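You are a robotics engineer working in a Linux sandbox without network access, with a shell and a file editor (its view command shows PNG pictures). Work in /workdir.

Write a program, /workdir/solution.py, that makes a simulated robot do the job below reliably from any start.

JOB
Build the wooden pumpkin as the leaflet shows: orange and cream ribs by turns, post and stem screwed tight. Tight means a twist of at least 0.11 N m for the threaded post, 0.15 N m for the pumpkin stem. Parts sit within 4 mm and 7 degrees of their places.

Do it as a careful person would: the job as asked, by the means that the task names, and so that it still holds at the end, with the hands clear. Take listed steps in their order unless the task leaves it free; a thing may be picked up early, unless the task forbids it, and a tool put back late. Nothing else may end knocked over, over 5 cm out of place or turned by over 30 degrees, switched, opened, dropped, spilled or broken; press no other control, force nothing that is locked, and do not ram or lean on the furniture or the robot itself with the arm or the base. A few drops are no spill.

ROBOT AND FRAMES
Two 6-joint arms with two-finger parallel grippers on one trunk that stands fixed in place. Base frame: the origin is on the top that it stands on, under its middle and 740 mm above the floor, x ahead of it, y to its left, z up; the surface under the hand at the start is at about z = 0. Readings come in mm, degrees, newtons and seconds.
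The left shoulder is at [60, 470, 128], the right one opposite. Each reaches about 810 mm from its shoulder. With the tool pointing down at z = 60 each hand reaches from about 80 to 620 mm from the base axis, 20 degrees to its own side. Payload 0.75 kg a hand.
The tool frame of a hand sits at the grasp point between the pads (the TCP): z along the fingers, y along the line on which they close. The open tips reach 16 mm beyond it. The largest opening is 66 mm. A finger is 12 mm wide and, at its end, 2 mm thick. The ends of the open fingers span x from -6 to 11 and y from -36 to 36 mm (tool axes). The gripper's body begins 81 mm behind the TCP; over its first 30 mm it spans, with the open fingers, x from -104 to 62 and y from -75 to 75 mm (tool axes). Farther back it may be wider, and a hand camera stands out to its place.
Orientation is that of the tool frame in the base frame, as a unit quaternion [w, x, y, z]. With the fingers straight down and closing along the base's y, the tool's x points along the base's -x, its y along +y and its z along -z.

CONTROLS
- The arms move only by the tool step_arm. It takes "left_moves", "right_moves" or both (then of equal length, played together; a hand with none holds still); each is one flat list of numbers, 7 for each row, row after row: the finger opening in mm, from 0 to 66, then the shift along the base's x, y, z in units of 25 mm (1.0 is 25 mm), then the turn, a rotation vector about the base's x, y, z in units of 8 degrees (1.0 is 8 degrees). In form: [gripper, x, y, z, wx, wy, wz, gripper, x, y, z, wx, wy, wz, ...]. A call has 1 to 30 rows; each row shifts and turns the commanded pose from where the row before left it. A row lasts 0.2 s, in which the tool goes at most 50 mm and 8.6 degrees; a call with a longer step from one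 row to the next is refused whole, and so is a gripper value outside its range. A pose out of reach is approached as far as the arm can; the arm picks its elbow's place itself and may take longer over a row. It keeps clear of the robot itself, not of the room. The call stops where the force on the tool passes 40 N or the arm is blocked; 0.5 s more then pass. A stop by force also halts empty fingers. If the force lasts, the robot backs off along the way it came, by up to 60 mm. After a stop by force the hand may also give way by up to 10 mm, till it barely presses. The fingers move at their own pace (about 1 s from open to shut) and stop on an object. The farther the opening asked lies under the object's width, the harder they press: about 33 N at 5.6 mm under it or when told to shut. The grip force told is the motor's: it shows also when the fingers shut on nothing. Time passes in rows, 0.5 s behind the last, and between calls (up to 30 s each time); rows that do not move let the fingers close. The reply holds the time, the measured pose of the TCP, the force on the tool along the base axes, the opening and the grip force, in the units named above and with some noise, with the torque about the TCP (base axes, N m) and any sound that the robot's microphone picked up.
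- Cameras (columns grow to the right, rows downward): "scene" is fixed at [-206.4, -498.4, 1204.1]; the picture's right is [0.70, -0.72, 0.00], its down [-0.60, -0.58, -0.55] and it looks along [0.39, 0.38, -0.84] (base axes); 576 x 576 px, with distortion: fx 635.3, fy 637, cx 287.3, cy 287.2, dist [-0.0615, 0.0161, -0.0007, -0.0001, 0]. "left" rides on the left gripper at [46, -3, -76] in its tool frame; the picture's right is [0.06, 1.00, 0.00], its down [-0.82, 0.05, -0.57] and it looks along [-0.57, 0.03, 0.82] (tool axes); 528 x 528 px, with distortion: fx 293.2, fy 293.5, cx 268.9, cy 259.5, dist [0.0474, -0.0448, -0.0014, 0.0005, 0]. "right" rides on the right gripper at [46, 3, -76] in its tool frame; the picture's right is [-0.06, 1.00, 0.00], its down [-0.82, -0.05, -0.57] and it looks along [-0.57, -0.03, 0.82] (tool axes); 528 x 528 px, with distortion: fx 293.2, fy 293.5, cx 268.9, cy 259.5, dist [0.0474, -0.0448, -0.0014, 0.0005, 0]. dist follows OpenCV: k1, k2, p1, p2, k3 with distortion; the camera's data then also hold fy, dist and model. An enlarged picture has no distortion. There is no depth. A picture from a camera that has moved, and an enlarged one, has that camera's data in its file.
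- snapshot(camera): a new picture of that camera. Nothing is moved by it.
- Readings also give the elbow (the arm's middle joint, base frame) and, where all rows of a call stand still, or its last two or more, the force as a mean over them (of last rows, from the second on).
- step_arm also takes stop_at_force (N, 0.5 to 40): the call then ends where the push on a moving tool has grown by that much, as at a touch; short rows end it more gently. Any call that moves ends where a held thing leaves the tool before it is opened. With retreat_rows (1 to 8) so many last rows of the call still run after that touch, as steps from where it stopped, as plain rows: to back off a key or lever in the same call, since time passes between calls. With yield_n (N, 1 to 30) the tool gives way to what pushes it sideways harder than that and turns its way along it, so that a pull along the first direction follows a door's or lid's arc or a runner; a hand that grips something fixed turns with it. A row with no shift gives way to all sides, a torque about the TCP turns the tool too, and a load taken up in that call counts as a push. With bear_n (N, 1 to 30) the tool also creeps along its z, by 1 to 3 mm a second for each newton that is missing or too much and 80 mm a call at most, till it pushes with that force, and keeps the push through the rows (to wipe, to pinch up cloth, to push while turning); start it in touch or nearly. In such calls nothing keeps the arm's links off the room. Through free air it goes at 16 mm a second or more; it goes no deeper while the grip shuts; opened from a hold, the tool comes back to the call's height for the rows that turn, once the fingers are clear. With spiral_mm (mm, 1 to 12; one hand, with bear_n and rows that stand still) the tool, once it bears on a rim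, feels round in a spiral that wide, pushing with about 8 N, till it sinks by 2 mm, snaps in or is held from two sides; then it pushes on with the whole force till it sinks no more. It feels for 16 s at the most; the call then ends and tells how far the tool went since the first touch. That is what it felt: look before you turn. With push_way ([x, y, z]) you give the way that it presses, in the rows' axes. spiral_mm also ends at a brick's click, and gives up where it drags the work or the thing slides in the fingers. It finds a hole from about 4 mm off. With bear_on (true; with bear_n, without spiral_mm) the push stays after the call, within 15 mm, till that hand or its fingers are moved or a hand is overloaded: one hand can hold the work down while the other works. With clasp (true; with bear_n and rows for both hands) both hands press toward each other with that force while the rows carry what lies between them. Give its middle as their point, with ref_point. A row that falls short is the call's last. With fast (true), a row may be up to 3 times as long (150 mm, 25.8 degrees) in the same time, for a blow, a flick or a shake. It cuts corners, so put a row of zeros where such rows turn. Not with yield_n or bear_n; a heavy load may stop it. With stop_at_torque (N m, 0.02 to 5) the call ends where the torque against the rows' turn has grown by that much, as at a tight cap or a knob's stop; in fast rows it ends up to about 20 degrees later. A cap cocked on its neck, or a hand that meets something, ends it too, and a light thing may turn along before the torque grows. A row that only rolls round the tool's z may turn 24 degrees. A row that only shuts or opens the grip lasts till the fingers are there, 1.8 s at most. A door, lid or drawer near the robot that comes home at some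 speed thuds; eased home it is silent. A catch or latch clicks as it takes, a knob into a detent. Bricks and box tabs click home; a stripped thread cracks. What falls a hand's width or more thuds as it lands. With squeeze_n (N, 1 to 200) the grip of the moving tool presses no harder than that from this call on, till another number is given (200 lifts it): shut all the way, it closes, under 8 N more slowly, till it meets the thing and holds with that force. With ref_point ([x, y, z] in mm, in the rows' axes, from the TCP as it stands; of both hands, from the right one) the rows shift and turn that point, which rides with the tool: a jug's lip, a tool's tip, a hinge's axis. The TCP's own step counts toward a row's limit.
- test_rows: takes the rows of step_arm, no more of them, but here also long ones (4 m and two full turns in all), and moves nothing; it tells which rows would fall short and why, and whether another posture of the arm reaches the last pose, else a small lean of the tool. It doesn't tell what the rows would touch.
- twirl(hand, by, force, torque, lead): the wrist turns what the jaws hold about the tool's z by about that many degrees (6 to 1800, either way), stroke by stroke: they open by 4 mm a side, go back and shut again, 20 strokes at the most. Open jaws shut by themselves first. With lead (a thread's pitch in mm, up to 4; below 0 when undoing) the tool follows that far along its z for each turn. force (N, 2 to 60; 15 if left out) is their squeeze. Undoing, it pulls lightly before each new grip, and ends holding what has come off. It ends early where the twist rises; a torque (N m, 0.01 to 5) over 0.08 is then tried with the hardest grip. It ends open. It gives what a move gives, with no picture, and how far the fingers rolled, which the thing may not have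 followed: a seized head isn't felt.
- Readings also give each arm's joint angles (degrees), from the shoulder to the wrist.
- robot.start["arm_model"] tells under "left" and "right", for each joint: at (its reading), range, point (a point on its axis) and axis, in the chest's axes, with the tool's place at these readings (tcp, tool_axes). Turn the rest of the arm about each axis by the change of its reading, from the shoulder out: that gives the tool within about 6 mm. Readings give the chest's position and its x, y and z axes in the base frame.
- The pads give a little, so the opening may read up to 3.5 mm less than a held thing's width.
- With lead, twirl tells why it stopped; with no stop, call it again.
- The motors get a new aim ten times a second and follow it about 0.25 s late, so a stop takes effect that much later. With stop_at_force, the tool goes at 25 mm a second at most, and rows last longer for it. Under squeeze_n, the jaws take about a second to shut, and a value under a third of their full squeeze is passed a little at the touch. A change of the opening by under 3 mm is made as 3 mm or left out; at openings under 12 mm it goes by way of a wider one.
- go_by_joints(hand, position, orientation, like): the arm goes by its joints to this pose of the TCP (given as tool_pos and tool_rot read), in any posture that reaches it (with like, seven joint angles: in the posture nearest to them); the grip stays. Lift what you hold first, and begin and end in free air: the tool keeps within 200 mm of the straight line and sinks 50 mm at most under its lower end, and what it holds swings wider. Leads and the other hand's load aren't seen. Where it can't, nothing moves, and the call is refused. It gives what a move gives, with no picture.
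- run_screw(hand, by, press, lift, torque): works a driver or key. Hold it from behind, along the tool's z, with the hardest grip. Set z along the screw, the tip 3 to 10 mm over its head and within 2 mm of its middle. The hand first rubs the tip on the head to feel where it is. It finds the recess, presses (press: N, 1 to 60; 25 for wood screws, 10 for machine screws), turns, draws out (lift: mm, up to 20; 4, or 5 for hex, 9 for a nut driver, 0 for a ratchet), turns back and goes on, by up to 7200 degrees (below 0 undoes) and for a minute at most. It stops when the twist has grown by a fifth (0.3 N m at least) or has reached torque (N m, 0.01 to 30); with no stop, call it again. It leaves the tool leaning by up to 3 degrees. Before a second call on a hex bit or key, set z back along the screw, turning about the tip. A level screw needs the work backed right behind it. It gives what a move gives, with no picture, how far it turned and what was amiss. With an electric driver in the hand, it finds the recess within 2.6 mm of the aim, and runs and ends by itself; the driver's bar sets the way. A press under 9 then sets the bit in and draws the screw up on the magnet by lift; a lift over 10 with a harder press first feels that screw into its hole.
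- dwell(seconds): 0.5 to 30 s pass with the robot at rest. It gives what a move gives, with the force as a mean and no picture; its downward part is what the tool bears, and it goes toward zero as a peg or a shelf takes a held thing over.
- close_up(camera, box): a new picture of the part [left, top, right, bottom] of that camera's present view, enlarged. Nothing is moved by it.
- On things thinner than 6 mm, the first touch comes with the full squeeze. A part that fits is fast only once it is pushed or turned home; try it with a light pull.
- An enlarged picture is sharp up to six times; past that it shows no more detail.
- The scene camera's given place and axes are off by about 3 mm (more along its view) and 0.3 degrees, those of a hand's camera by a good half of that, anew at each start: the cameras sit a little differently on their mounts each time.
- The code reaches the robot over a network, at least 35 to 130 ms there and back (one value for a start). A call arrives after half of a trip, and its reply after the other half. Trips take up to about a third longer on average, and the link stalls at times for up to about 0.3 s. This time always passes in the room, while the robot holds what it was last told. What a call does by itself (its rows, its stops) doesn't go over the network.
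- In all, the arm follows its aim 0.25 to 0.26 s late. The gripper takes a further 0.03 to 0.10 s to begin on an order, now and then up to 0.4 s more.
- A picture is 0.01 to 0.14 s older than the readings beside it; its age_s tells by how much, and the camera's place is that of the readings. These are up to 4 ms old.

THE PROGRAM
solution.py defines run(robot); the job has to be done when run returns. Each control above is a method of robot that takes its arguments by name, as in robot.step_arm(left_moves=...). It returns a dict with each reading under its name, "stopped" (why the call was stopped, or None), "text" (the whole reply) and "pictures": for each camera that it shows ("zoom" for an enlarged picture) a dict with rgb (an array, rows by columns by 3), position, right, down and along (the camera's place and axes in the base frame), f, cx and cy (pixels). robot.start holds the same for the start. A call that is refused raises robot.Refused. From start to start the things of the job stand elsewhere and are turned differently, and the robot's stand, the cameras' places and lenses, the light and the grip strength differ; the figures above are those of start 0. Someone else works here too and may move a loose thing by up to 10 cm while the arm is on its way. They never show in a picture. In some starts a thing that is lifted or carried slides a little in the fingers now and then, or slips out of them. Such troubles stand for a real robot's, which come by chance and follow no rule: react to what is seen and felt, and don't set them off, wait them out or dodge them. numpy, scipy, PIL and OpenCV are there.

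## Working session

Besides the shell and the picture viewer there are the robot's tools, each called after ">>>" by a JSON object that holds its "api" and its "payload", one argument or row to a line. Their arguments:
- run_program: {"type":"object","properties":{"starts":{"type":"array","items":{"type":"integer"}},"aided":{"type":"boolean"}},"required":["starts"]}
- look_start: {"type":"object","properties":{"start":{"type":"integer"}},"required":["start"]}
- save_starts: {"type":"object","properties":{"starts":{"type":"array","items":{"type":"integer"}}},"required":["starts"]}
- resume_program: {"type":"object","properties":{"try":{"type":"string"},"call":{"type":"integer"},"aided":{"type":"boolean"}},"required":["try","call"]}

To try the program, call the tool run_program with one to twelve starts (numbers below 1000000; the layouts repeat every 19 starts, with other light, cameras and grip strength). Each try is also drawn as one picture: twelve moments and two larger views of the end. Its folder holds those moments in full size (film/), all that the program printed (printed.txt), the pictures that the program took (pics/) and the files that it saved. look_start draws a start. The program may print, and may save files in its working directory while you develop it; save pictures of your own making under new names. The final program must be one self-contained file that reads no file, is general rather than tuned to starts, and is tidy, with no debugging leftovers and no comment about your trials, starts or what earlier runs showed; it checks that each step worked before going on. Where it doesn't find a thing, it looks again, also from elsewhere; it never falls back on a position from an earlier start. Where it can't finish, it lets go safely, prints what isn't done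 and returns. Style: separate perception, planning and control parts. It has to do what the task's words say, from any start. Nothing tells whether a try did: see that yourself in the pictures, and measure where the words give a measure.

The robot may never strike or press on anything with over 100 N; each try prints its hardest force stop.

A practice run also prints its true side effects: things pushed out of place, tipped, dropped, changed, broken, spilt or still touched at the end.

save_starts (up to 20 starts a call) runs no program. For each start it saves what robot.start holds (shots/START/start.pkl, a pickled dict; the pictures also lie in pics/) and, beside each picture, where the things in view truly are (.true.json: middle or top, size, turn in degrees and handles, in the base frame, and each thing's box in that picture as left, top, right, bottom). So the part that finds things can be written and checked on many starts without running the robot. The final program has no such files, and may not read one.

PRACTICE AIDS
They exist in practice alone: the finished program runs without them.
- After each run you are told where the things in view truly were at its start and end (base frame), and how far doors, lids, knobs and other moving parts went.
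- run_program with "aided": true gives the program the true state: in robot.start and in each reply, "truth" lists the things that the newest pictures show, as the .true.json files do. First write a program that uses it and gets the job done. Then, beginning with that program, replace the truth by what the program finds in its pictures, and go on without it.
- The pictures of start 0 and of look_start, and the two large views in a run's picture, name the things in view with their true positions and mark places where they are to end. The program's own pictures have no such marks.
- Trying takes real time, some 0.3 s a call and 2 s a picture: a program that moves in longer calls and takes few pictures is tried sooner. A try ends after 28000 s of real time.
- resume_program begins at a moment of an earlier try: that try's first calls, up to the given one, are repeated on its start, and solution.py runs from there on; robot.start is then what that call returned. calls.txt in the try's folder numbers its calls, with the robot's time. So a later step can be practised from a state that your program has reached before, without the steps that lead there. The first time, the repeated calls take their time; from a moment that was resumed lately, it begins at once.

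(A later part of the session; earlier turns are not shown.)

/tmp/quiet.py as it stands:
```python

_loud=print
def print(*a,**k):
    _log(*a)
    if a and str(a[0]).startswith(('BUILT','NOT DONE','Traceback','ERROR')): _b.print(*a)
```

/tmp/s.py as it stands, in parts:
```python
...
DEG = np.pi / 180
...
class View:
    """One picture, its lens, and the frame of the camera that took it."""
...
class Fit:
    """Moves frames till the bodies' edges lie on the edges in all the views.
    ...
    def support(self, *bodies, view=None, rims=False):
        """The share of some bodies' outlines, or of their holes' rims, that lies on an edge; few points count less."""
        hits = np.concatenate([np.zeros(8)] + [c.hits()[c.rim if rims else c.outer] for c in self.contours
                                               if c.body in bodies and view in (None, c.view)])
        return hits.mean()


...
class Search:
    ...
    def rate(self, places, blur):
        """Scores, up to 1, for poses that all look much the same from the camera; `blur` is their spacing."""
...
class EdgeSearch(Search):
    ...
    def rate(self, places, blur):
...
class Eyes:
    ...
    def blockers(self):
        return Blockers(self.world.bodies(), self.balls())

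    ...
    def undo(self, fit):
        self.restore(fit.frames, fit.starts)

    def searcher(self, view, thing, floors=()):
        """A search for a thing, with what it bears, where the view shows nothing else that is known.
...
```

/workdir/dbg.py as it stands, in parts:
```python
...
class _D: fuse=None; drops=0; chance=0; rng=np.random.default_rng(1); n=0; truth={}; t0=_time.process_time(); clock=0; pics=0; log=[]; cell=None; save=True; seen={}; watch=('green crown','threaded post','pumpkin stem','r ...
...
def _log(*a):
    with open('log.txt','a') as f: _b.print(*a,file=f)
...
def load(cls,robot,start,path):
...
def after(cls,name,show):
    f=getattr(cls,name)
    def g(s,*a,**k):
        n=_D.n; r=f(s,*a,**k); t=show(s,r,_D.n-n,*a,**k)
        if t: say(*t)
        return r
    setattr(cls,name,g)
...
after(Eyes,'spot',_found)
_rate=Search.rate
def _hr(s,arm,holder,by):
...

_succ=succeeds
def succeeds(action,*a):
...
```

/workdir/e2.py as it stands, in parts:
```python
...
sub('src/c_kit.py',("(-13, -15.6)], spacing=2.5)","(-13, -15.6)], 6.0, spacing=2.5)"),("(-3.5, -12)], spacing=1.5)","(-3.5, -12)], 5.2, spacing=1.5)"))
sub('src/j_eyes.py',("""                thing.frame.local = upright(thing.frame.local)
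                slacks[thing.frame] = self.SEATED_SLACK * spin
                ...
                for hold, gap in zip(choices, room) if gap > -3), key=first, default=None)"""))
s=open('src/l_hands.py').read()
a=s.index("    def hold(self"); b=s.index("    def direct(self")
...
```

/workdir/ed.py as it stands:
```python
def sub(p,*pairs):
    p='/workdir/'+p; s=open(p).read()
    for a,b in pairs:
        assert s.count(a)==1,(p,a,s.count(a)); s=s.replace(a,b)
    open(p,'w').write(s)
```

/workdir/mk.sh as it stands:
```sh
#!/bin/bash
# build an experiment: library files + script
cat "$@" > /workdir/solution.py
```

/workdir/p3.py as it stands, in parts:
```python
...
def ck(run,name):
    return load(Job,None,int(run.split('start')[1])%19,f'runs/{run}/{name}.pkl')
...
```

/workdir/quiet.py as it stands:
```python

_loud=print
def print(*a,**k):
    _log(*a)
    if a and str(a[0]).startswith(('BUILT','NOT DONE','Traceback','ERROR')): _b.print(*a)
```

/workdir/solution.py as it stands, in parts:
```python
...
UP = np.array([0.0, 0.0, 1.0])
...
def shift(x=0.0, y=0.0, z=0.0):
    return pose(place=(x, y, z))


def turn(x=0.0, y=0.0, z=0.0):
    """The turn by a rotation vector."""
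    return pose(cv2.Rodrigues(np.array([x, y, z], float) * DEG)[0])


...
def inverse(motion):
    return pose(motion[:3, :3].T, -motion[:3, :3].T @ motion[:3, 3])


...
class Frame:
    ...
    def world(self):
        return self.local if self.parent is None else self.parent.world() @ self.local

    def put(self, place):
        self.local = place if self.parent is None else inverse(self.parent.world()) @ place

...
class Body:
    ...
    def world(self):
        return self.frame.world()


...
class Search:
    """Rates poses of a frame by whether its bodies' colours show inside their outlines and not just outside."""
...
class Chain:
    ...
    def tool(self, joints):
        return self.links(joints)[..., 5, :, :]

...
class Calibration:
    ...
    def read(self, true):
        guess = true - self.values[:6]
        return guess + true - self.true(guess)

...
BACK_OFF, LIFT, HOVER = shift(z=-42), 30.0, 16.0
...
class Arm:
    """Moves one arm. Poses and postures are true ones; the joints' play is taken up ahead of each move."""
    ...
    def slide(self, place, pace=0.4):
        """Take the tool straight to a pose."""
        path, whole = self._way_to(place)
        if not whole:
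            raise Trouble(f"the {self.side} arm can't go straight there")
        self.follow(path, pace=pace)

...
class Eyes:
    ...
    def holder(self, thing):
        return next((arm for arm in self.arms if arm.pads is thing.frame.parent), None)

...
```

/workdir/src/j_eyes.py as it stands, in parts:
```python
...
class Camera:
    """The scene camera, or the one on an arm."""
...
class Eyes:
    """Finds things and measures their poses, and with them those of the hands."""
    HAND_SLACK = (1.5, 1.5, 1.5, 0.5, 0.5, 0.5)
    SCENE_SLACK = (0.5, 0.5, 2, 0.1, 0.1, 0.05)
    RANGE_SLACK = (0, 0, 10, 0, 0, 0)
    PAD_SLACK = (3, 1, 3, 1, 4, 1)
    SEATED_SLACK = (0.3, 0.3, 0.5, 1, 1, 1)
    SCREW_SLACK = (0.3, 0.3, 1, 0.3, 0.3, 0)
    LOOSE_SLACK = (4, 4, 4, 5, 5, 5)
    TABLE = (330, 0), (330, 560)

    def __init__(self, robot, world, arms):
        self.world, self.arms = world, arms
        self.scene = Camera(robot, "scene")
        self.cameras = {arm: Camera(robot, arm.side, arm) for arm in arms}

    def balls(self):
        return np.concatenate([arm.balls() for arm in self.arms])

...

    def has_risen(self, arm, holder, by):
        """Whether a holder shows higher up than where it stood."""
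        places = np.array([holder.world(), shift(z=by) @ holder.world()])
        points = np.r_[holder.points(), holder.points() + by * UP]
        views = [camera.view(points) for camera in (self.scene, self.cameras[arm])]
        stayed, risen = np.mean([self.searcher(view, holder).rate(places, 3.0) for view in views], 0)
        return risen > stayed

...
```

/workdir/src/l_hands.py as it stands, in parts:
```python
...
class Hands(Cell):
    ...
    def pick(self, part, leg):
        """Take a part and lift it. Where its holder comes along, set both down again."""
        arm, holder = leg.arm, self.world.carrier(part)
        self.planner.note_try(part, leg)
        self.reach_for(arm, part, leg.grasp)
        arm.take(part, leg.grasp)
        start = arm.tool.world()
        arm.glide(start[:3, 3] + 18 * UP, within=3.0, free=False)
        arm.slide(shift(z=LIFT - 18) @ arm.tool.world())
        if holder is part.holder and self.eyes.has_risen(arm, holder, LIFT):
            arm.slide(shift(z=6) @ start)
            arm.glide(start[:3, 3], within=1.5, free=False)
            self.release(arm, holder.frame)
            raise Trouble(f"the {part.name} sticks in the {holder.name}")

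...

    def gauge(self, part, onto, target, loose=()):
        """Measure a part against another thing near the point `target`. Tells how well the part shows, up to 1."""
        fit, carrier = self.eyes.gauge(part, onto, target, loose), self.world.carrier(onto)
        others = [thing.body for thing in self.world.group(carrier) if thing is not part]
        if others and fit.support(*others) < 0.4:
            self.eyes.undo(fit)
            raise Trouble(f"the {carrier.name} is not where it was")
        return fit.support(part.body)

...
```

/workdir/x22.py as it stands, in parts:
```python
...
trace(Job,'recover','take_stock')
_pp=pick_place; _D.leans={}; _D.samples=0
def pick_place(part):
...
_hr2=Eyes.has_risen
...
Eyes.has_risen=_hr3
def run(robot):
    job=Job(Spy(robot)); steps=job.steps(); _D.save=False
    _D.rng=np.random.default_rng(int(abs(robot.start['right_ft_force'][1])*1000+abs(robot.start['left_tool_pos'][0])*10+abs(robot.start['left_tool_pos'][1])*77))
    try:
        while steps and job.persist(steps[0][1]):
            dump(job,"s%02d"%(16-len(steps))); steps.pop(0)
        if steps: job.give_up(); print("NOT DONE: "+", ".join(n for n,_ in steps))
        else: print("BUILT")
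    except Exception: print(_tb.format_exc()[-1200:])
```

>>> {"api": "run_program", "payload": {
  "starts": [2008,2003,2005],
  "aided": true
}}

```text
start 2008: the program ran to its end; ended at 691 s after 506 calls; force stops 0; side effects: none; picture: runs/077_start2008/film.png
truly, at the start (base frame, mm): round pumpkin base middle [215.0, -22.0, 19.0], turned -99.0 degrees; orange rib middle [389.0, 449.0, 78.0], turned -155.0 degrees; cream rib middle [427.0, 369.0, 78.0], turned -155.0 degrees; orange rib middle [408.0, 409.0, 78.0], turned -155.0 degrees; cream rib middle [478.0, -256.0, 78.0], turned -152.0 degrees; orange rib middle [457.0, -217.0, 78.0], turned -152.0 degrees; cream rib middle [446.0, 329.0, 78.0], turned -155.0 degrees; orange rib middle [499.0, -295.0, 78.0], turned -152.0 degrees; cream rib middle [519.0, -334.0, 78.0], turned -152.0 degrees; green crown middle [372.0, 173.0, 11.0], turned -118.0 degrees; wooden leaf middle [138.0, -204.0, 43.0], turned -174.0 degrees; wooden leaf middle [143.0, -247.0, 43.0], turned -174.0 degrees; threaded post middle [458.0, 287.0, 81.0], turned 115.0 degrees; pumpkin stem middle [371.0, -104.0, 22.0], turned 93.0 degrees; short rib rack middle [482.0, -279.0, 11.0], turned -62.0 degrees; long rib rack middle [421.0, 366.0, 11.0], turned -65.0 degrees
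truly, at the end (base frame, mm): round pumpkin base middle [215.0, -22.0, 19.0], turned -99.0 degrees; orange rib middle [438.0, 333.0, 78.0], turned -160.0 degrees; cream rib middle [468.0, 251.0, 78.0], turned -160.0 degrees; orange rib middle [452.0, 294.0, 78.0], turned -160.0 degrees; cream rib middle [478.0, -256.0, 78.0], turned -152.0 degrees; orange rib middle [457.0, -217.0, 78.0], turned -152.0 degrees; cream rib middle [483.0, 209.0, 78.0], turned -160.0 degrees; orange rib middle [499.0, -295.0, 78.0], turned -152.0 degrees; cream rib middle [519.0, -334.0, 78.0], turned -152.0 degrees; green crown middle [372.0, 173.0, 11.0], turned -118.0 degrees; wooden leaf middle [138.0, -204.0, 43.0], turned -174.0 degrees; wooden leaf middle [143.0, -247.0, 43.0], turned -174.0 degrees; threaded post middle [215.0, -22.0, 99.0], turned -140.0 degrees; pumpkin stem middle [371.0, -104.0, 22.0], turned 93.0 degrees; leaf pane middle [280.0, -889.0, 66.0], turned 0.0 degrees; leaf pane middle [280.0, -937.0, 66.0], turned 0.0 degrees
Trouble: the post slipped out of the left hand.
The post is tight: it has borne a twist of 0.22 N m.
Trouble: the left hand missed the orange rib.
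Trouble: the left hand missed the orange rib.
Trouble: the left hand missed the orange rib.
Trouble: the left hand missed the orange rib.
Trouble: the left hand missed the orange rib.
Trouble: the left hand missed the orange rib.
Trouble: the left hand missed the orange rib.
NOT DONE: orange rib 1, orange rib 2, orange rib 3, orange rib 4, cream rib 1, cream rib 2, cream rib 3, cream rib 4, the crown, the stem, lining up the crown, leaf 1, leaf 2, the last look

start 2003: the program ran to its end; ended at 682 s after 497 calls; force stops 0; side effects: none; picture: runs/077_start2003/film.png
truly, at the start (base frame, mm): round pumpkin base middle [234.0, -21.0, 19.0], turned -101.0 degrees; orange rib middle [495.0, 357.0, 78.0], turned 141.0 degrees; cream rib middle [439.0, 289.0, 78.0], turned 141.0 degrees; orange rib middle [467.0, 323.0, 78.0], turned 141.0 degrees; cream rib middle [458.0, -331.0, 78.0], turned 152.0 degrees; orange rib middle [479.0, -292.0, 78.0], turned 152.0 degrees; cream rib middle [411.0, 255.0, 78.0], turned 141.0 degrees; orange rib middle [437.0, -370.0, 78.0], turned 152.0 degrees; cream rib middle [417.0, -409.0, 78.0], turned 152.0 degrees; green crown middle [257.0, 188.0, 11.0], turned -102.0 degrees; wooden leaf middle [217.0, -286.0, 43.0], turned -165.0 degrees; wooden leaf middle [229.0, -328.0, 43.0], turned -165.0 degrees; threaded post middle [378.0, 225.0, 81.0], turned 51.0 degrees; pumpkin stem middle [228.0, -178.0, 22.0], turned 64.0 degrees; short rib rack middle [442.0, -347.0, 11.0], turned -118.0 degrees; long rib rack middle [434.0, 293.0, 11.0], turned -129.0 degrees
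truly, at the end (base frame, mm): round pumpkin base middle [232.0, -23.0, 19.0], turned -100.0 degrees; orange rib middle [418.0, 272.0, 78.0], turned 141.0 degrees; cream rib middle [363.0, 204.0, 78.0], turned 141.0 degrees; orange rib middle [392.0, 240.0, 78.0], turned 141.0 degrees; cream rib middle [458.0, -331.0, 78.0], turned 152.0 degrees; orange rib middle [479.0, -292.0, 78.0], turned 152.0 degrees; cream rib middle [337.0, 171.0, 78.0], turned 141.0 degrees; orange rib middle [437.0, -370.0, 78.0], turned 152.0 degrees; cream rib middle [417.0, -409.0, 78.0], turned 152.0 degrees; green crown middle [239.0, 186.0, 11.0], turned -114.0 degrees; wooden leaf middle [217.0, -286.0, 43.0], turned -165.0 degrees; wooden leaf middle [229.0, -328.0, 43.0], turned -165.0 degrees; threaded post middle [232.0, -23.0, 99.0], turned 130.0 degrees; pumpkin stem middle [228.0, -178.0, 22.0], turned 64.0 degrees; leaf pane middle [280.0, -939.0, 66.0], turned 0.0 degrees; leaf pane middle [280.0, -987.0, 66.0], turned 0.0 degrees
S h01 post 88.0 [-6.  4.] (7, 47.0) True
Trouble: the post sticks in the long rack.
The post is tight: it has borne a twist of 0.22 N m.
Trouble: the left hand missed the orange rib.
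Trouble: the left hand missed the orange rib.
Trouble: the left hand missed the orange rib.
Trouble: the left hand missed the orange rib.
Trouble: the left hand missed the orange rib.
Trouble: the left hand missed the orange rib.
Trouble: the left hand missed the orange rib.
NOT DONE: orange rib 1, orange rib 2, orange rib 3, orange rib 4, cream rib 1, cream rib 2, cream rib 3, cream rib 4, the crown, the stem, lining up the crown, leaf 1, leaf 2, the last look

start 2005: the program ran to its end; ended at 837 s after 599 calls; force stops 9, the hardest at 40 N; side effects: none; picture: runs/077_start2005/film.png
truly, at the start (base frame, mm): round pumpkin base middle [249.0, -43.0, 19.0], turned -65.0 degrees; orange rib middle [366.0, 402.0, 78.0], turned -144.0 degrees; cream rib middle [418.0, 331.0, 78.0], turned -144.0 degrees; orange rib middle [392.0, 367.0, 78.0], turned -144.0 degrees; cream rib middle [477.0, -382.0, 78.0], turned 153.0 degrees; orange rib middle [497.0, -343.0, 78.0], turned 153.0 degrees; cream rib middle [444.0, 295.0, 78.0], turned -144.0 degrees; orange rib middle [458.0, -421.0, 78.0], turned 153.0 degrees; cream rib middle [438.0, -461.0, 78.0], turned 153.0 degrees; green crown middle [170.0, 175.0, 11.0], turned -90.0 degrees; wooden leaf middle [177.0, -318.0, 43.0], turned -143.0 degrees; wooden leaf middle [203.0, -353.0, 43.0], turned -143.0 degrees; threaded post middle [464.0, 256.0, 81.0], turned 126.0 degrees; pumpkin stem middle [349.0, -212.0, 22.0], turned 97.0 degrees; long rib rack middle [412.0, 327.0, 11.0], turned -54.0 degrees; leaf block middle [209.0, -322.0, 11.0], turned -53.0 degrees
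truly, at the end (base frame, mm): round pumpkin base middle [250.0, -44.0, 19.0], turned -66.0 degrees; orange rib middle [273.0, 15.0, 80.0], turned 69.0 degrees; cream rib middle [414.0, 333.0, 78.0], turned -145.0 degrees; orange rib middle [390.0, 368.0, 78.0], turned -145.0 degrees; cream rib middle [477.0, -382.0, 78.0], turned 153.0 degrees; orange rib middle [497.0, -343.0, 78.0], turned 153.0 degrees; cream rib middle [440.0, 297.0, 78.0], turned -145.0 degrees; orange rib middle [458.0, -421.0, 78.0], turned 153.0 degrees; cream rib middle [438.0, -461.0, 78.0], turned 153.0 degrees; green crown middle [170.0, 175.0, 11.0], turned -90.0 degrees; wooden leaf middle [177.0, -318.0, 43.0], turned -143.0 degrees; wooden leaf middle [203.0, -353.0, 43.0], turned -143.0 degrees; threaded post middle [250.0, -44.0, 99.0], turned 54.0 degrees; pumpkin stem middle [349.0, -212.0, 22.0], turned 97.0 degrees; turkey feet middle [386.0, 830.0, 25.0], turned -90.0 degrees; turkey head middle [465.0, 820.0, 55.0], turned -90.0 degrees
The post is tight: it has borne a twist of 0.21 N m.
Trouble: the left arm stopped: stopped in row 2 (left hand): the force on the tool passed its limit at 40 N (the readings are from after the stop); the commanded pose is now the measured one.
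Trouble: the left arm stopped: stopped in row 2 (left hand): the force on the tool passed its limit at 40 N (the readings are from after the stop); the commanded pose is now the measured one.
S h02 orange -88.0 [-5. -4.] (7, 49.0) False
Trouble: the orange rib sticks in the long rack.
Trouble: the left arm stopped: stopped in row 2 (left hand): the force on the tool passed its limit at 40 N (the readings are from after the stop); the commanded pose is now the measured one.
Trouble: the left arm stopped: stopped in row 2 (left hand): the force on the tool passed its limit at 40 N (the readings are from after the stop); the commanded pose is now the measured one.
Trouble: the left arm stopped: stopped in row 2 (left hand): the force on the tool passed its limit at 40 N (the readings are from after the stop); the commanded pose is now the measured one.
Trouble: the left arm stopped: stopped in row 2 (left hand): the force on the tool passed its limit at 40 N (the readings are from after the stop); the commanded pose is now the measured one.
Trouble: the left arm stopped: stopped in row 2 (left hand): the force on the tool passed its limit at 40 N (the readings are from after the stop); the commanded pose is now the measured one.
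Trouble: the left arm stopped: stopped in row 2 (left hand): the force on the tool passed its limit at 40 N (the readings are from after the stop); the commanded pose is now the measured one.
Trouble: the left arm stopped: stopped in row 2 (left hand): the force on the tool passed its limit at 40 N (the readings are from after the stop); the commanded pose is now the measured one.
NOT DONE: orange rib 2, orange rib 3, orange rib 4, cream rib 1, cream rib 2, cream rib 3, cream rib 4, the crown, the stem, lining up the crown, leaf 1, leaf 2, the last look
```

```bash
cd /workdir && python3 - <<'EOF'
s=open('x22.py').read()
a=s.index("_pp=pick_place"); b=s.index("_hr2=")
s=s[:a]+'''_D.leans={}; _D.samples=0; _tk=Arm.take
def _take(s,part,g):
    home=part.holder and part.frame.parent is part.holder.frame
    _tk(s,part,g)
    if home and part not in _D.leans:
        x,y=_D.leans[part]=(_D.rng.uniform(3,8)*_D.rng.choice([-1,-1,-1,1]),_D.rng.choice([0,0,0,-4,4]))
        place=part.holder.world()@part.home@shift(z=-8*(not part.kind.threaded))
        s.slide(place@turn(x=x*np.sign(part.home[1,3]))@turn(y=y)@inverse(place)@s.tool.world(),pace=0.25)
Arm.take=_take
'''+s[b:]
open('x22.py','w').write(s)
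EOF
./mk.sh src/[a-y]_*.py dbg.py x22.py; python3 -c "import ast;ast.parse(open('solution.py').read())"
```

```text
(no output)
```

>>> {"api": "run_program", "payload": {
  "starts": [2008,2003,2005],
  "aided": true
}}

```text
start 2008: the program ran to its end; ended at 1877 s after 1524 calls; force stops 0; side effects: none; picture: runs/078_start2008/film.png
truly, at the start (base frame, mm): round pumpkin base middle [215.0, -22.0, 19.0], turned -99.0 degrees; orange rib middle [389.0, 449.0, 78.0], turned -155.0 degrees; cream rib middle [427.0, 369.0, 78.0], turned -155.0 degrees; orange rib middle [408.0, 409.0, 78.0], turned -155.0 degrees; cream rib middle [478.0, -256.0, 78.0], turned -152.0 degrees; orange rib middle [457.0, -217.0, 78.0], turned -152.0 degrees; cream rib middle [446.0, 329.0, 78.0], turned -155.0 degrees; orange rib middle [499.0, -295.0, 78.0], turned -152.0 degrees; cream rib middle [519.0, -334.0, 78.0], turned -152.0 degrees; green crown middle [372.0, 173.0, 11.0], turned -118.0 degrees; wooden leaf middle [138.0, -204.0, 43.0], turned -174.0 degrees; wooden leaf middle [143.0, -247.0, 43.0], turned -174.0 degrees; threaded post middle [458.0, 287.0, 81.0], turned 115.0 degrees; pumpkin stem middle [371.0, -104.0, 22.0], turned 93.0 degrees; short rib rack middle [482.0, -279.0, 11.0], turned -62.0 degrees; long rib rack middle [421.0, 366.0, 11.0], turned -65.0 degrees
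truly, at the end (base frame, mm): round pumpkin base middle [215.0, -22.0, 19.0], turned -100.0 degrees; orange rib middle [152.0, -12.0, 80.0], turned 170.0 degrees; cream rib middle [178.0, 29.0, 80.0], turned 125.0 degrees; orange rib middle [226.0, 40.0, 80.0], turned 80.0 degrees; cream rib middle [164.0, -59.0, 80.0], turned -145.0 degrees; orange rib middle [278.0, -33.0, 80.0], turned -10.0 degrees; cream rib middle [266.0, 14.0, 80.0], turned 35.0 degrees; orange rib middle [205.0, -85.0, 80.0], turned -100.0 degrees; cream rib middle [252.0, -74.0, 80.0], turned -55.0 degrees; green crown middle [215.0, -23.0, 153.0], turned -9.0 degrees; wooden leaf middle [171.0, -16.0, 184.0], turned 171.0 degrees; wooden leaf middle [258.0, -30.0, 184.0], turned -9.0 degrees; threaded post middle [215.0, -22.0, 99.0], turned 34.0 degrees; pumpkin stem middle [215.0, -22.0, 186.0], turned 42.0 degrees; leaf pane middle [280.0, -889.0, 66.0], turned 0.0 degrees; leaf pane middle [280.0, -937.0, 66.0], turned 0.0 degrees
S h01 post 88.0 [-6.  0.] (7, 48.0) True
Trouble: the post sticks in the long rack.
Trouble: the post is not where it was.
The post is tight: it has borne a twist of 0.24 N m.
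S h02 orange -88.0 [-6.  4.] (6, 49.0) False
Trouble: the orange rib sticks in the long rack.
S h04 orange -44.0 [ 3. -4.] (10, 60.0) True
Trouble: the orange rib sticks in the long rack.
S h06 orange -66.0 [-7. -4.] (4, 47.0) True
Trouble: the orange rib sticks in the short rack.
S h10 cream  44.0 [-8.  4.] (4, 57.0) True
Trouble: the cream rib sticks in the long rack.
S h13 cream  66.0 [ 4. -4.] (9, 54.0) False
Trouble: the cream rib sticks in the short rack.
S h14 cream  66.0 - (8, 48.0) False
Trouble: the cream rib sticks in the short rack.
The stem is tight: it has borne a twist of 0.25 N m.
BUILT

start 2003: the program ran to its end; ended at 1821 s after 1429 calls; force stops 0; side effects: none; picture: runs/078_start2003/film.png
truly, at the start (base frame, mm): round pumpkin base middle [234.0, -21.0, 19.0], turned -101.0 degrees; orange rib middle [495.0, 357.0, 78.0], turned 141.0 degrees; cream rib middle [439.0, 289.0, 78.0], turned 141.0 degrees; orange rib middle [467.0, 323.0, 78.0], turned 141.0 degrees; cream rib middle [458.0, -331.0, 78.0], turned 152.0 degrees; orange rib middle [479.0, -292.0, 78.0], turned 152.0 degrees; cream rib middle [411.0, 255.0, 78.0], turned 141.0 degrees; orange rib middle [437.0, -370.0, 78.0], turned 152.0 degrees; cream rib middle [417.0, -409.0, 78.0], turned 152.0 degrees; green crown middle [257.0, 188.0, 11.0], turned -102.0 degrees; wooden leaf middle [217.0, -286.0, 43.0], turned -165.0 degrees; wooden leaf middle [229.0, -328.0, 43.0], turned -165.0 degrees; threaded post middle [378.0, 225.0, 81.0], turned 51.0 degrees; pumpkin stem middle [228.0, -178.0, 22.0], turned 64.0 degrees; short rib rack middle [442.0, -347.0, 11.0], turned -118.0 degrees; long rib rack middle [434.0, 293.0, 11.0], turned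 -129.0 degrees
truly, at the end (base frame, mm): round pumpkin base middle [233.0, -21.0, 19.0], turned -101.0 degrees; orange rib middle [197.0, 31.0, 80.0], turned 124.0 degrees; cream rib middle [171.0, -9.0, 80.0], turned 169.0 degrees; orange rib middle [286.0, 14.0, 80.0], turned 34.0 degrees; cream rib middle [296.0, -33.0, 80.0], turned -11.0 degrees; orange rib middle [269.0, -73.0, 80.0], turned -56.0 degrees; cream rib middle [245.0, 41.0, 80.0], turned 80.0 degrees; orange rib middle [181.0, -56.0, 80.0], turned -146.0 degrees; cream rib middle [221.0, -83.0, 80.0], turned -101.0 degrees; green crown middle [233.0, -20.0, 153.0], turned 123.0 degrees; wooden leaf middle [256.0, -58.0, 184.0], turned -57.0 degrees; wooden leaf middle [209.0, 17.0, 184.0], turned 123.0 degrees; threaded post middle [233.0, -21.0, 99.0], turned -29.0 degrees; pumpkin stem middle [233.0, -21.0, 186.0], turned 71.0 degrees; leaf pane middle [280.0, -939.0, 66.0], turned 0.0 degrees; leaf pane middle [280.0, -987.0, 66.0], turned 0.0 degrees
S h01 post 88.0 [-8. -4.] (7, 50.0) False
Trouble: the post sticks in the long rack.
The post is tight: it has borne a twist of 0.22 N m.
S h03 orange -88.0 [-8.  0.] (7, 47.0) True
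Trouble: the orange rib sticks in the long rack.
S h09 cream  44.0 [-7. -4.] (3, 53.0) True
Trouble: the cream rib sticks in the long rack.
S h11 cream  -22.0 [-4.  4.] (2, 51.0) True
Trouble: the cream rib sticks in the short rack.
The stem is tight: it has borne a twist of 0.22 N m.
S h14 leaf -22.0 [7. 4.] (13, 55.0) True
Trouble: the leaf sticks in the leaf block.
S h16 leaf 22.0 [-6. -4.] (1, 49.0) True
Trouble: the leaf sticks in the leaf block.
BUILT

start 2005: the program ran to its end; ended at 1875 s after 1486 calls; force stops 0; side effects: none; picture: runs/078_start2005/film.png
truly, at the start (base frame, mm): round pumpkin base middle [249.0, -43.0, 19.0], turned -65.0 degrees; orange rib middle [366.0, 402.0, 78.0], turned -144.0 degrees; cream rib middle [418.0, 331.0, 78.0], turned -144.0 degrees; orange rib middle [392.0, 367.0, 78.0], turned -144.0 degrees; cream rib middle [477.0, -382.0, 78.0], turned 153.0 degrees; orange rib middle [497.0, -343.0, 78.0], turned 153.0 degrees; cream rib middle [444.0, 295.0, 78.0], turned -144.0 degrees; orange rib middle [458.0, -421.0, 78.0], turned 153.0 degrees; cream rib middle [438.0, -461.0, 78.0], turned 153.0 degrees; green crown middle [170.0, 175.0, 11.0], turned -90.0 degrees; wooden leaf middle [177.0, -318.0, 43.0], turned -143.0 degrees; wooden leaf middle [203.0, -353.0, 43.0], turned -143.0 degrees; threaded post middle [464.0, 256.0, 81.0], turned 126.0 degrees; pumpkin stem middle [349.0, -212.0, 22.0], turned 97.0 degrees; long rib rack middle [412.0, 327.0, 11.0], turned -54.0 degrees; leaf block middle [209.0, -322.0, 11.0], turned -53.0 degrees
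truly, at the end (base frame, mm): round pumpkin base middle [249.0, -42.0, 19.0], turned -65.0 degrees; orange rib middle [269.0, 18.0, 80.0], turned 70.0 degrees; cream rib middle [307.0, -15.0, 80.0], turned 25.0 degrees; orange rib middle [228.0, -101.0, 80.0], turned -110.0 degrees; cream rib middle [276.0, -99.0, 80.0], turned -65.0 degrees; orange rib middle [309.0, -64.0, 80.0], turned -20.0 degrees; cream rib middle [223.0, 16.0, 80.0], turned 115.0 degrees; orange rib middle [190.0, -20.0, 80.0], turned 160.0 degrees; cream rib middle [192.0, -69.0, 80.0], turned -156.0 degrees; green crown middle [249.0, -41.0, 153.0], turned -19.0 degrees; wooden leaf middle [291.0, -56.0, 184.0], turned -19.0 degrees; wooden leaf middle [207.0, -27.0, 184.0], turned 161.0 degrees; threaded post middle [249.0, -42.0, 99.0], turned 56.0 degrees; pumpkin stem middle [249.0, -42.0, 186.0], turned 142.0 degrees; turkey feet middle [386.0, 830.0, 25.0], turned -90.0 degrees; turkey head middle [465.0, 820.0, 55.0], turned -90.0 degrees
The post is tight: it has borne a twist of 0.22 N m.
S h02 orange -88.0 [-8.  0.] (6, 48.0) True
Trouble: the orange rib sticks in the long rack.
S h04 orange -44.0 [-6. -4.] (3, 55.0) True
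Trouble: the orange rib sticks in the long rack.
S h06 orange -66.0 [-7.  0.] (2, 45.0) True
Trouble: the orange rib sticks in the short rack.
S h08 orange 22.0 [-5. -4.] (2, 51.0) True
Trouble: the orange rib sticks in the short rack.
S h12 cream  -22.0 [-5.  4.] (1, 47.0) True
Trouble: the cream rib sticks in the short rack.
S h14 cream  66.0 [-7.  0.] (1, 48.0) True
Trouble: the cream rib sticks in the short rack.
The stem is tight: it has borne a twist of 0.25 N m.
S h16 leaf -22.0 [-3.  4.] (5, 55.0) True
Trouble: the leaf sticks in the leaf block.
BUILT
```

```bash
cd /workdir && cat > p27.py <<'EOF'
exec(open('p3.py').read().split("def limit")[0])
import multiprocessing as mp
def trial(f):
    run,name=f.split('/')[1],f.split('/')[2][:3]
    c=ck(run,name); w=c.world; ai,hi,pics,t=pickle.load(open(f,'rb')); pics=dict(pics); arm=c.arms[ai]; holder=w.things[hi]; e=c.eyes; part=arm.part
    views=[View(pics[cam.name],cam.frame,cam.lens.table_colour) for cam in (e.scene,e.cameras[arm])]
    stood=holder.world(); t0=time.process_time()
    S=[e.searcher(v,holder) for v in views]
    old=np.mean([s.rate(np.array([stood,shift(z=30)@stood]),3.0) for s in S],0)
    # tipped hypotheses
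    sh=holder.body.shape; hyp=[stood,shift(z=25)@stood]
    for pivot,axis,arm_ in ((shift(y=sh.low[1]),'x',part.home[1,3]-sh.low[1]),(shift(y=sh.high[1]),'x',part.home[1,3]-sh.high[1]),(shift(x=sh.low[0]),'y',sh.low[0]),(shift(x=sh.high[0]),'y',sh.high[0])):
        a=np.clip(np.degrees(22/arm_),-12,12)
        hyp.append(shift(z=22-abs(a*DEG*arm_))@stood@pivot@turn(**{axis:a})@inverse(pivot))
    r=np.mean([s.rate(np.array(hyp),3.0) for s in S],0)
    # edge fits
    out=[]; 
    for start in (stood,shift(z=15)@stood,shift(z=28)@stood):
        holder.frame.local=start
        fit=Fit(views,[holder.body],{holder.frame:(3,3,12,6,6,3),arm.tool:e.HAND_SLACK},e.blockers(),12)
        out.append((round(float(fit.support(holder.body)),2),round(float((holder.world()@part.home)[2,3]-(stood@part.home)[2,3]),1)))
        e.undo(fit)
    holder.frame.local=stood
    fit=Fit(views,[holder.body],{holder.frame:(3,3,0,0,0,2),arm.tool:e.HAND_SLACK},e.blockers(),5)
    flat=[round(float(fit.support(holder.body,view=v)),2) for v in views]
    return (bool(t['foot_top_z'][1]>28),run[4:],name,part.name[:6],part.home[1,3],'old',round(float(old[1]-old[0]),2),'tip',round(float(r[1:].max()-r[0]),2),'edge',max(out),out,'flat',flat,round(time.process_time()-t0,1))
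if __name__=='__main__':
    with mp.Pool() as p: res=p.map(trial,sorted(glob.glob('runs/07[78]*/h*.pics')))
    for r in sorted(res): print(*r)
EOF
python3 p27.py; grep -n -B12 -A14 "S h14" runs/078_start2008/log.txt | cut -c1-200
```

```text
False start2003 h02 post 88.0 old -0.1 tip -0.05 edge (0.96, 0.5) [(0.96, 0.5), (0.96, 0.5), (0.55, 14.8)] flat [0.93, 0.9] 0.2
False start2003 h02 post 88.0 old -0.09 tip -0.04 edge (0.92, -0.1) [(0.91, 0.5), (0.92, -0.1), (0.58, 19.4)] flat [0.92, 0.74] 0.2
False start2003 h04 orange -88.0 old -0.23 tip -0.09 edge (0.94, -0.7) [(0.94, -0.7), (0.94, -0.7), (0.59, 28.2)] flat [0.93, 0.85] 0.2
False start2003 h05 orange -44.0 old -0.25 tip -0.13 edge (0.93, 0.2) [(0.93, 0.2), (0.92, 0.3), (0.63, 6.7)] flat [0.89, 0.87] 0.2
False start2003 h06 orange -66.0 old -0.34 tip -0.24 edge (0.93, -0.2) [(0.93, -0.2), (0.92, -0.1), (0.92, -0.0)] flat [0.84, 0.9] 0.2
False start2003 h07 orange 22.0 old -0.17 tip -0.15 edge (0.92, 2.4) [(0.92, 2.1), (0.92, 2.2), (0.92, 2.4)] flat [0.81, 0.85] 0.2
False start2003 h08 cream  0.0 old -0.37 tip -0.15 edge (0.92, 1.3) [(0.92, 1.2), (0.92, 1.3), (0.78, 3.1)] flat [0.87, 0.9] 0.2
False start2003 h10 cream  44.0 old -0.37 tip -0.21 edge (0.96, 0.5) [(0.96, 0.0), (0.96, 0.0), (0.96, 0.5)] flat [0.89, 0.92] 0.2
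False start2003 h12 cream  -22.0 old -0.33 tip -0.26 edge (0.92, -0.9) [(0.92, -1.0), (0.92, -0.9), (0.92, -0.9)] flat [0.77, 0.93] 0.2
False start2003 h13 cream  66.0 old -0.45 tip -0.38 edge (0.91, 0.1) [(0.91, -0.3), (0.91, -0.1), (0.91, 0.1)] flat [0.83, 0.85] 0.2
False start2003 h15 leaf -22.0 old -0.2 tip -0.16 edge (0.83, 0.7) [(0.83, 0.5), (0.83, 0.7), (0.82, 1.0)] flat [0.0, 0.82] 0.2
False start2003 h17 leaf 22.0 old -0.41 tip -0.17 edge (0.81, 0.8) [(0.81, 0.1), (0.8, 0.3), (0.81, 0.8)] flat [0.0, 0.81] 0.1
False start2005 h01 post 88.0 old -0.25 tip -0.18 edge (0.91, 2.3) [(0.91, 2.2), (0.91, 2.3), (0.61, 27.6)] flat [0.9, 0.76] 0.2
False start2005 h01 post 88.0 old -0.24 tip -0.12 edge (0.9, 2.2) [(0.89, 2.0), (0.9, 2.2), (0.63, -6.2)] flat [0.89, 0.75] 0.2
False start2005 h03 orange -88.0 old -0.22 tip -0.16 edge (0.92, -0.2) [(0.91, -0.7), (0.92, -0.4), (0.92, -0.2)] flat [0.89, 0.79] 0.2
False start2005 h03 orange -88.0 old -0.2 tip -0.15 edge (0.93, -0.8) [(0.93, -1.2), (0.93, -1.0), (0.93, -0.8)] flat [0.88, 0.84] 0.2
False start2005 h05 orange -44.0 old -0.16 tip -0.13 edge (0.93, -0.3) [(0.93, -0.6), (0.93, -0.4), (0.93, -0.3)] flat [0.9, 0.79] 0.2
False start2005 h07 orange -66.0 old -0.4 tip -0.32 edge (0.96, -0.6) [(0.96, -0.8), (0.96, -0.6), (0.75, 7.3)] flat [0.93, 0.91] 0.2
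False start2005 h09 orange 22.0 old -0.37 tip -0.28 edge (0.95, -0.7) [(0.95, -0.8), (0.95, -0.7), (0.64, 7.9)] flat [0.93, 0.87] 0.2
False start2005 h10 cream  0.0 old -0.18 tip -0.09 edge (0.94, 1.1) [(0.94, 0.9), (0.94, 1.0), (0.94, 1.1)] flat [0.91, 0.9] 0.2
False start2005 h11 cream  44.0 old -0.51 tip -0.3 edge (0.95, -2.4) [(0.95, -2.6), (0.95, -2.5), (0.95, -2.4)] flat [0.82, 0.94] 0.2
False start2005 h13 cream  -22.0 old -0.48 tip -0.37 edge (0.96, -0.9) [(0.96, -1.0), (0.96, -0.9), (0.72, 6.7)] flat [0.71, 0.93] 0.2
False start2005 h15 cream  66.0 old -0.46 tip -0.3 edge (0.97, -1.6) [(0.97, -1.7), (0.97, -1.6), (0.73, 7.6)] flat [0.72, 0.93] 0.2
False start2005 h17 leaf -22.0 old -0.38 tip -0.25 edge (0.92, -0.3) [(0.92, -0.5), (0.92, -0.3), (0.62, 13.5)] flat [0.87, 0.78] 0.2
False start2005 h18 leaf 22.0 old -0.18 tip -0.16 edge (0.91, -2.3) [(0.91, -2.4), (0.91, -2.3), (0.65, -4.7)] flat [0.73, 0.67] 0.2
False start2008 h01 post 88.0 old -0.26 tip -0.21 edge (0.93, -1.6) [(0.93, -1.6), (0.93, -1.6), (0.64, 10.2)] flat [0.67, 0.76] 0.2
False start2008 h03 orange -88.0 old -0.3 tip -0.22 edge (0.95, -1.7) [(0.95, -1.8), (0.95, -1.7), (0.57, 20.1)] flat [0.63, 0.74] 0.2
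False start2008 h05 orange -44.0 old -0.33 tip -0.27 edge (0.95, -2.5) [(0.95, -2.6), (0.95, -2.5), (0.63, 7.3)] flat [0.8, 0.86] 0.2
False start2008 h07 orange -66.0 old -0.22 tip -0.16 edge (0.64, 1.2) [(0.64, 0.6), (0.64, 1.2), (0.62, 1.8)] flat [0.34, 0.88] 0.2
False start2008 h08 orange 22.0 old -0.16 tip -0.12 edge (0.85, 0.5) [(0.84, -1.0), (0.85, 0.5), (0.73, 10.3)] flat [0.65, 0.79] 0.2
False start2008 h09 cream  0.0 old -0.38 tip -0.3 edge (0.96, -0.4) [(0.96, -0.5), (0.96, -0.4), (0.62, 9.3)] flat [0.64, 0.91] 0.2
False start2008 h11 cream  44.0 old -0.66 tip -0.39 edge (0.97, 0.3) [(0.97, 0.3), (0.97, 0.3), (0.69, 11.2)] flat [0.94, 0.94] 0.2
False start2008 h12 cream  -22.0 old -0.34 tip -0.2 edge (0.92, 1.2) [(0.92, 0.9), (0.92, 1.1), (0.92, 1.2)] flat [0.65, 0.89] 0.2
False start2008 h15 cream  66.0 old -0.42 tip -0.15 edge (0.88, 1.7) [(0.88, 1.4), (0.88, 1.7), (0.82, 11.9)] flat [0.62, 0.86] 0.2
False start2008 h16 leaf -22.0 old -0.31 tip -0.22 edge (0.89, -1.9) [(0.88, -2.8), (0.89, -2.0), (0.89, -1.9)] flat [0.8, 0.62] 0.2
False start2008 h17 leaf 22.0 old -0.31 tip -0.16 edge (0.91, -1.3) [(0.87, -1.0), (0.91, -1.4), (0.91, -1.3)] flat [0.87, 0.76] 0.2
True start2003 h01 post 88.0 old -0.01 tip 0.02 edge (0.78, 21.7) [(0.77, 21.5), (0.78, 21.7), (0.78, 20.9)] flat [0.21, 0.39] 0.2
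True start2003 h01 post 88.0 old 0.03 tip 0.07 edge (0.94, 22.5) [(0.41, 10.1), (0.94, 22.4), (0.94, 22.5)] flat [0.39, 0.07] 0.2
True start2003 h03 orange -88.0 old 0.05 tip 0.07 edge (0.94, 24.1) [(0.94, 24.0), (0.94, 24.1), (0.94, 24.1)] flat [0.47, 0.08] 0.2
True start2003 h09 cream  44.0 old 0.36 tip 0.49 edge (0.95, 26.5) [(0.69, 21.0), (0.95, 26.5), (0.95, 26.5)] flat [0.07, 0.16] 0.2
True start2003 h11 cream  -22.0 old 0.31 tip 0.36 edge (0.9, 25.9) [(0.9, 25.5), (0.9, 25.7), (0.9, 25.9)] flat [0.03, 0.07] 0.2
True start2003 h14 leaf -22.0 old 0.04 tip 0.08 edge (0.73, 31.7) [(0.03, 12.0), (0.28, 23.9), (0.73, 31.7)] flat [0.0, 0.02] 0.1
True start2003 h16 leaf 22.0 old 0.24 tip 0.23 edge (0.85, 25.8) [(0.85, 25.4), (0.85, 25.6), (0.85, 25.8)] flat [0.1, 0.54] 0.1
True start2005 h02 orange -88.0 old -0.02 tip -0.02 edge (0.94, 24.2) [(0.94, 24.2), (0.93, 24.3), (0.93, 24.4)] flat [0.5, 0.22] 0.2
True start2005 h02 orange -88.0 old 0.04 tip 0.06 edge (0.92, 24.1) [(0.92, 23.8), (0.92, 23.9), (0.92, 24.1)] flat [0.54, 0.18] 0.2
True start2005 h04 orange -44.0 old 0.22 tip 0.19 edge (0.9, 28.2) [(0.9, 28.0), (0.9, 28.1), (0.9, 28.2)] flat [0.33, 0.03] 0.2
True start2005 h06 orange -66.0 old 0.11 tip 0.22 edge (0.94, 20.4) [(0.6, 15.7), (0.94, 20.3), (0.94, 20.4)] flat [0.04, 0.59] 0.2
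True start2005 h08 orange 22.0 old 0.16 tip 0.23 edge (0.94, 23.3) [(0.62, 19.4), (0.94, 23.2), (0.94, 23.3)] flat [0.03, 0.0] 0.2
True start2005 h12 cream  -22.0 old 0.18 tip 0.35 edge (0.95, 20.5) [(0.56, 16.2), (0.95, 20.4), (0.95, 20.5)] flat [0.05, 0.62] 0.2
True start2005 h14 cream  66.0 old 0.33 tip 0.53 edge (0.96, 22.7) [(0.66, 20.5), (0.96, 22.6), (0.96, 22.7)] flat [0.05, 0.37] 0.2
True start2005 h16 leaf -22.0 old 0.26 tip 0.18 edge (0.91, 28.4) [(0.33, 12.6), (0.91, 28.3), (0.91, 28.4)] flat [0.37, 0.03] 0.2
True start2008 h01 post 88.0 old 0.06 tip 0.1 edge (0.93, 21.1) [(0.93, 21.0), (0.93, 21.1), (0.93, 21.1)] flat [0.41, 0.26] 0.2
True start2008 h02 orange -88.0 old -0.05 tip -0.02 edge (0.93, 24.1) [(0.93, 23.9), (0.93, 24.0), (0.93, 24.1)] flat [0.13, 0.26] 0.2
True start2008 h04 orange -44.0 old 0.01 tip 0.15 edge (0.96, 25.6) [(0.51, 21.6), (0.96, 25.6), (0.96, 25.6)] flat [0.31, 0.3] 0.2
True start2008 h06 orange -66.0 old 0.03 tip 0.04 edge (0.69, 15.9) [(0.69, 11.8), (0.69, 15.9), (0.68, 17.7)] flat [0.4, 0.67] 0.2
True start2008 h10 cream  44.0 old 0.2 tip 0.27 edge (0.96, 23.3) [(0.27, 3.2), (0.96, 23.3), (0.96, 23.3)] flat [0.34, 0.24] 0.2
True start2008 h13 cream  66.0 old -0.01 tip -0.01 edge (0.9, 26.8) [(0.9, 26.5), (0.9, 26.7), (0.9, 26.8)] flat [0.29, 0.39] 0.2
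True start2008 h14 cream  66.0 old -0.09 tip 0.0 edge (0.92, 22.5) [(0.92, 22.4), (0.92, 22.5), (0.76, 31.9)] flat [0.45, 0.68] 0.2
667-[994  1249s cpu  80]   fit f0994_199 crown:0.92 | crown[ 0.1 -2.9 -0.  -0.   0.   0.4]
668-[994  1249s cpu  80]   rims f0994_199 crown 576:[0.87 1.15 1.33] 0.92
669-[994  1249s cpu  80]    confirm ['scene'] crown 0.92  [371.19 177.12   0.  ] 0
670-[995  1249s cpu  80]   fit f0995_200 stem:0.90 | stem[-2.9  0.1  0.  -0.  -0.   1.3]
671-[995  1249s cpu  80]    confirm ['scene'] stem 0.9  [ 369.51 -100.11   -0.  ] 0
672-[995  1249s cpu  80]    ROUTE cream rib [('right', 0.6, [9.0, 0.0, 108.0], 10)]
673-[995  1249s cpu  80] pick cream rib
674-[997  1257s cpu  81]   fit f0997_201 rack:0.92 rib:0.92 | short rack[ 1.2  1.8 -0.  -0.  -0.   0.1] cream rib[-0.1 -0.1  0.8  0.2  0.3  0. ] right[-0.5 -0.  -0.8  0.4 -0.4 -0.1]
675-[1000  1263s cpu  81]   fit f1000_202 rack:0.93 rib:0.92 | short rack[ 0.9 -0.  -0.   0.   0.  -0. ] cream rib[ 0.  -0.4  0.5  0.5 -0.7  0.1] right[-0.3 -0.1 -1.2 -0.2 -0.   0.1]
676-[1007  1271s cpu  81]    took 5.2 33.3
677-[1016  1278s cpu  81]    RISEN short rack False [0.49 0.31] [0.67 0.66]
678-[1016  1278s cpu  81] CHECKPOINT h14 call 1016
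679:S h14 cream  66.0 - (8, 48.0) False
680-[1021  1284s cpu  81] release right
681-[1023  1287s cpu  81] TROUBLE in pick : the cream rib sticks in the short rack
682-Trouble: the cream rib sticks in the short rack.
683-[1023  1287s cpu  81] recover
684-[1023  1287s cpu  81] withdraw left
685-[1023  1287s cpu  81] withdraw right
686-[1025  1294s cpu  81] take_stock
687-[1026  1294s cpu  81]   fit f1026_203 base:0.91 rib:0.93 rib:0.89 rib:0.90 rib:0.90 rib:0.94 rib:0.91 rib:0.89 post:0.86 | 
688-[1026  1294s cpu  81]    confirm ['scene'] base 0.91  [213.84 -18.1   24.  ] 0
689-[1027  1294s cpu  82]   fit f1027_204 rack:0.93 | 
690-[1027  1294s cpu  82]    confirm ['scene'] long rack 0.93  [428.99 363.61   0.  ] 0
691-[1028  1294s cpu  82]   fit f1028_205 rack:0.65 rib:0.88 | short rack[-2.   1.2 -0.  -0.   0.   0.5] cream rib[-0.  -1.7 -0.9 -1.7  2.5  0.4]
692-[1028  1294s cpu  82]    confirm ['scene'] short rack 0.77  [ 482.65 -274.15   -0.  ] 0
693-[1029  1294s cpu  82]   fit f1029_206 block:0.70 leaf:0.93 leaf:0.91 | leaf[-0.1 -0.1  0.1 -0.1  0.6  0. ]
```

```bash
cd /workdir && cp -r src old/src_v3 && python3 - <<'EOF'
from ed import sub
s=open('src/j_eyes.py').read()
a=s.index("    def has_risen("); b=s.index("    def gauge(")
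s=s[:a]+'''    def rise_of(self, holder, arm):
        """How far a holder shows to have come up with the part lifted from it. It may hang at any slant."""
        stood, results = holder.world(), []
        points = np.r_[holder.points(), holder.points() + LIFT * UP]
        views = [camera.view(points) for camera in (self.scene, self.cameras[arm])]
        slacks = {holder.frame: self.HANGING_SLACK, arm.tool: self.HAND_SLACK}
        for height in (0, LIFT / 2, LIFT):
            holder.frame.put(shift(z=height) @ stood)
            fit = Fit(views, [holder.body], slacks, self.blockers(), reach=12)
            results.append((fit.support(holder.body), ((holder.world() - stood) @ arm.part.home)[2, 3]))
            self.undo(fit)
        holder.frame.put(stood)
        return max(results, key=first)[1]

'''+s[b:]
s=s.replace("    LOOSE_SLACK = (4, 4, 4, 5, 5, 5)\n","    LOOSE_SLACK = (4, 4, 4, 5, 5, 5)\n    HANGING_SLACK = (3, 3, 12, 6, 6, 3)\n")
open('src/j_eyes.py','w').write(s)
sub('src/l_hands.py',("self.eyes.has_risen(arm, holder, LIFT):","self.eyes.rise_of(holder, arm) > LIFT / 3:"))
d=open('dbg.py').read()
a=d.index("_rate=Search.rate"); b=d.index("_succ=succeeds")
d=d[:a]+"after(Eyes,'rise_of',lambda s,r,n,holder,arm:('   RISE',holder.name,round(r,1)))\n\n"+d[b:]
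open('dbg.py','w').write(d)
x=open('x22.py').read()
a=x.index("_hr2="); b=x.index("def run(robot)")
x=x[:a]+'''_hr2=Eyes.rise_of
def _hr3(s,holder,arm):
    cu=Camera.view; seen=[]
    def view(cam,points=None,margin=12.0):
        v=cu(cam,points,margin); seen.extend(_D.truth); return v
    Camera.view=view
    try: r=_hr2(s,holder,arm)
    finally: Camera.view=cu
    t=next((t for t in seen[::-1] if t['name']==holder.name.replace(' rack',' rib rack')),None)
    stuck=t and t['foot_top_z'][1]>28
    _log('S',arm.part.name[:6],arm.part.home[1,3],np.round(_D.leans[arm.part],0) if _D.leans[arm.part][0] else '-',t and (t['tilt'],t['foot_top_z'][1]),round(r,1),'WRONG' if bool(stuck)!=(r>10) else '')
    _D.leans[arm.part]=(None,None)
    return r
Eyes.rise_of=_hr3
'''+x[b:]
open('x22.py','w').write(x)
EOF
grep -n "has_risen" -r src dbg.py; ./mk.sh src/[a-y]_*.py dbg.py quiet.py x22.py; python3 -c "import ast;ast.parse(open('solution.py').read())"
```

```text
(no output)
```

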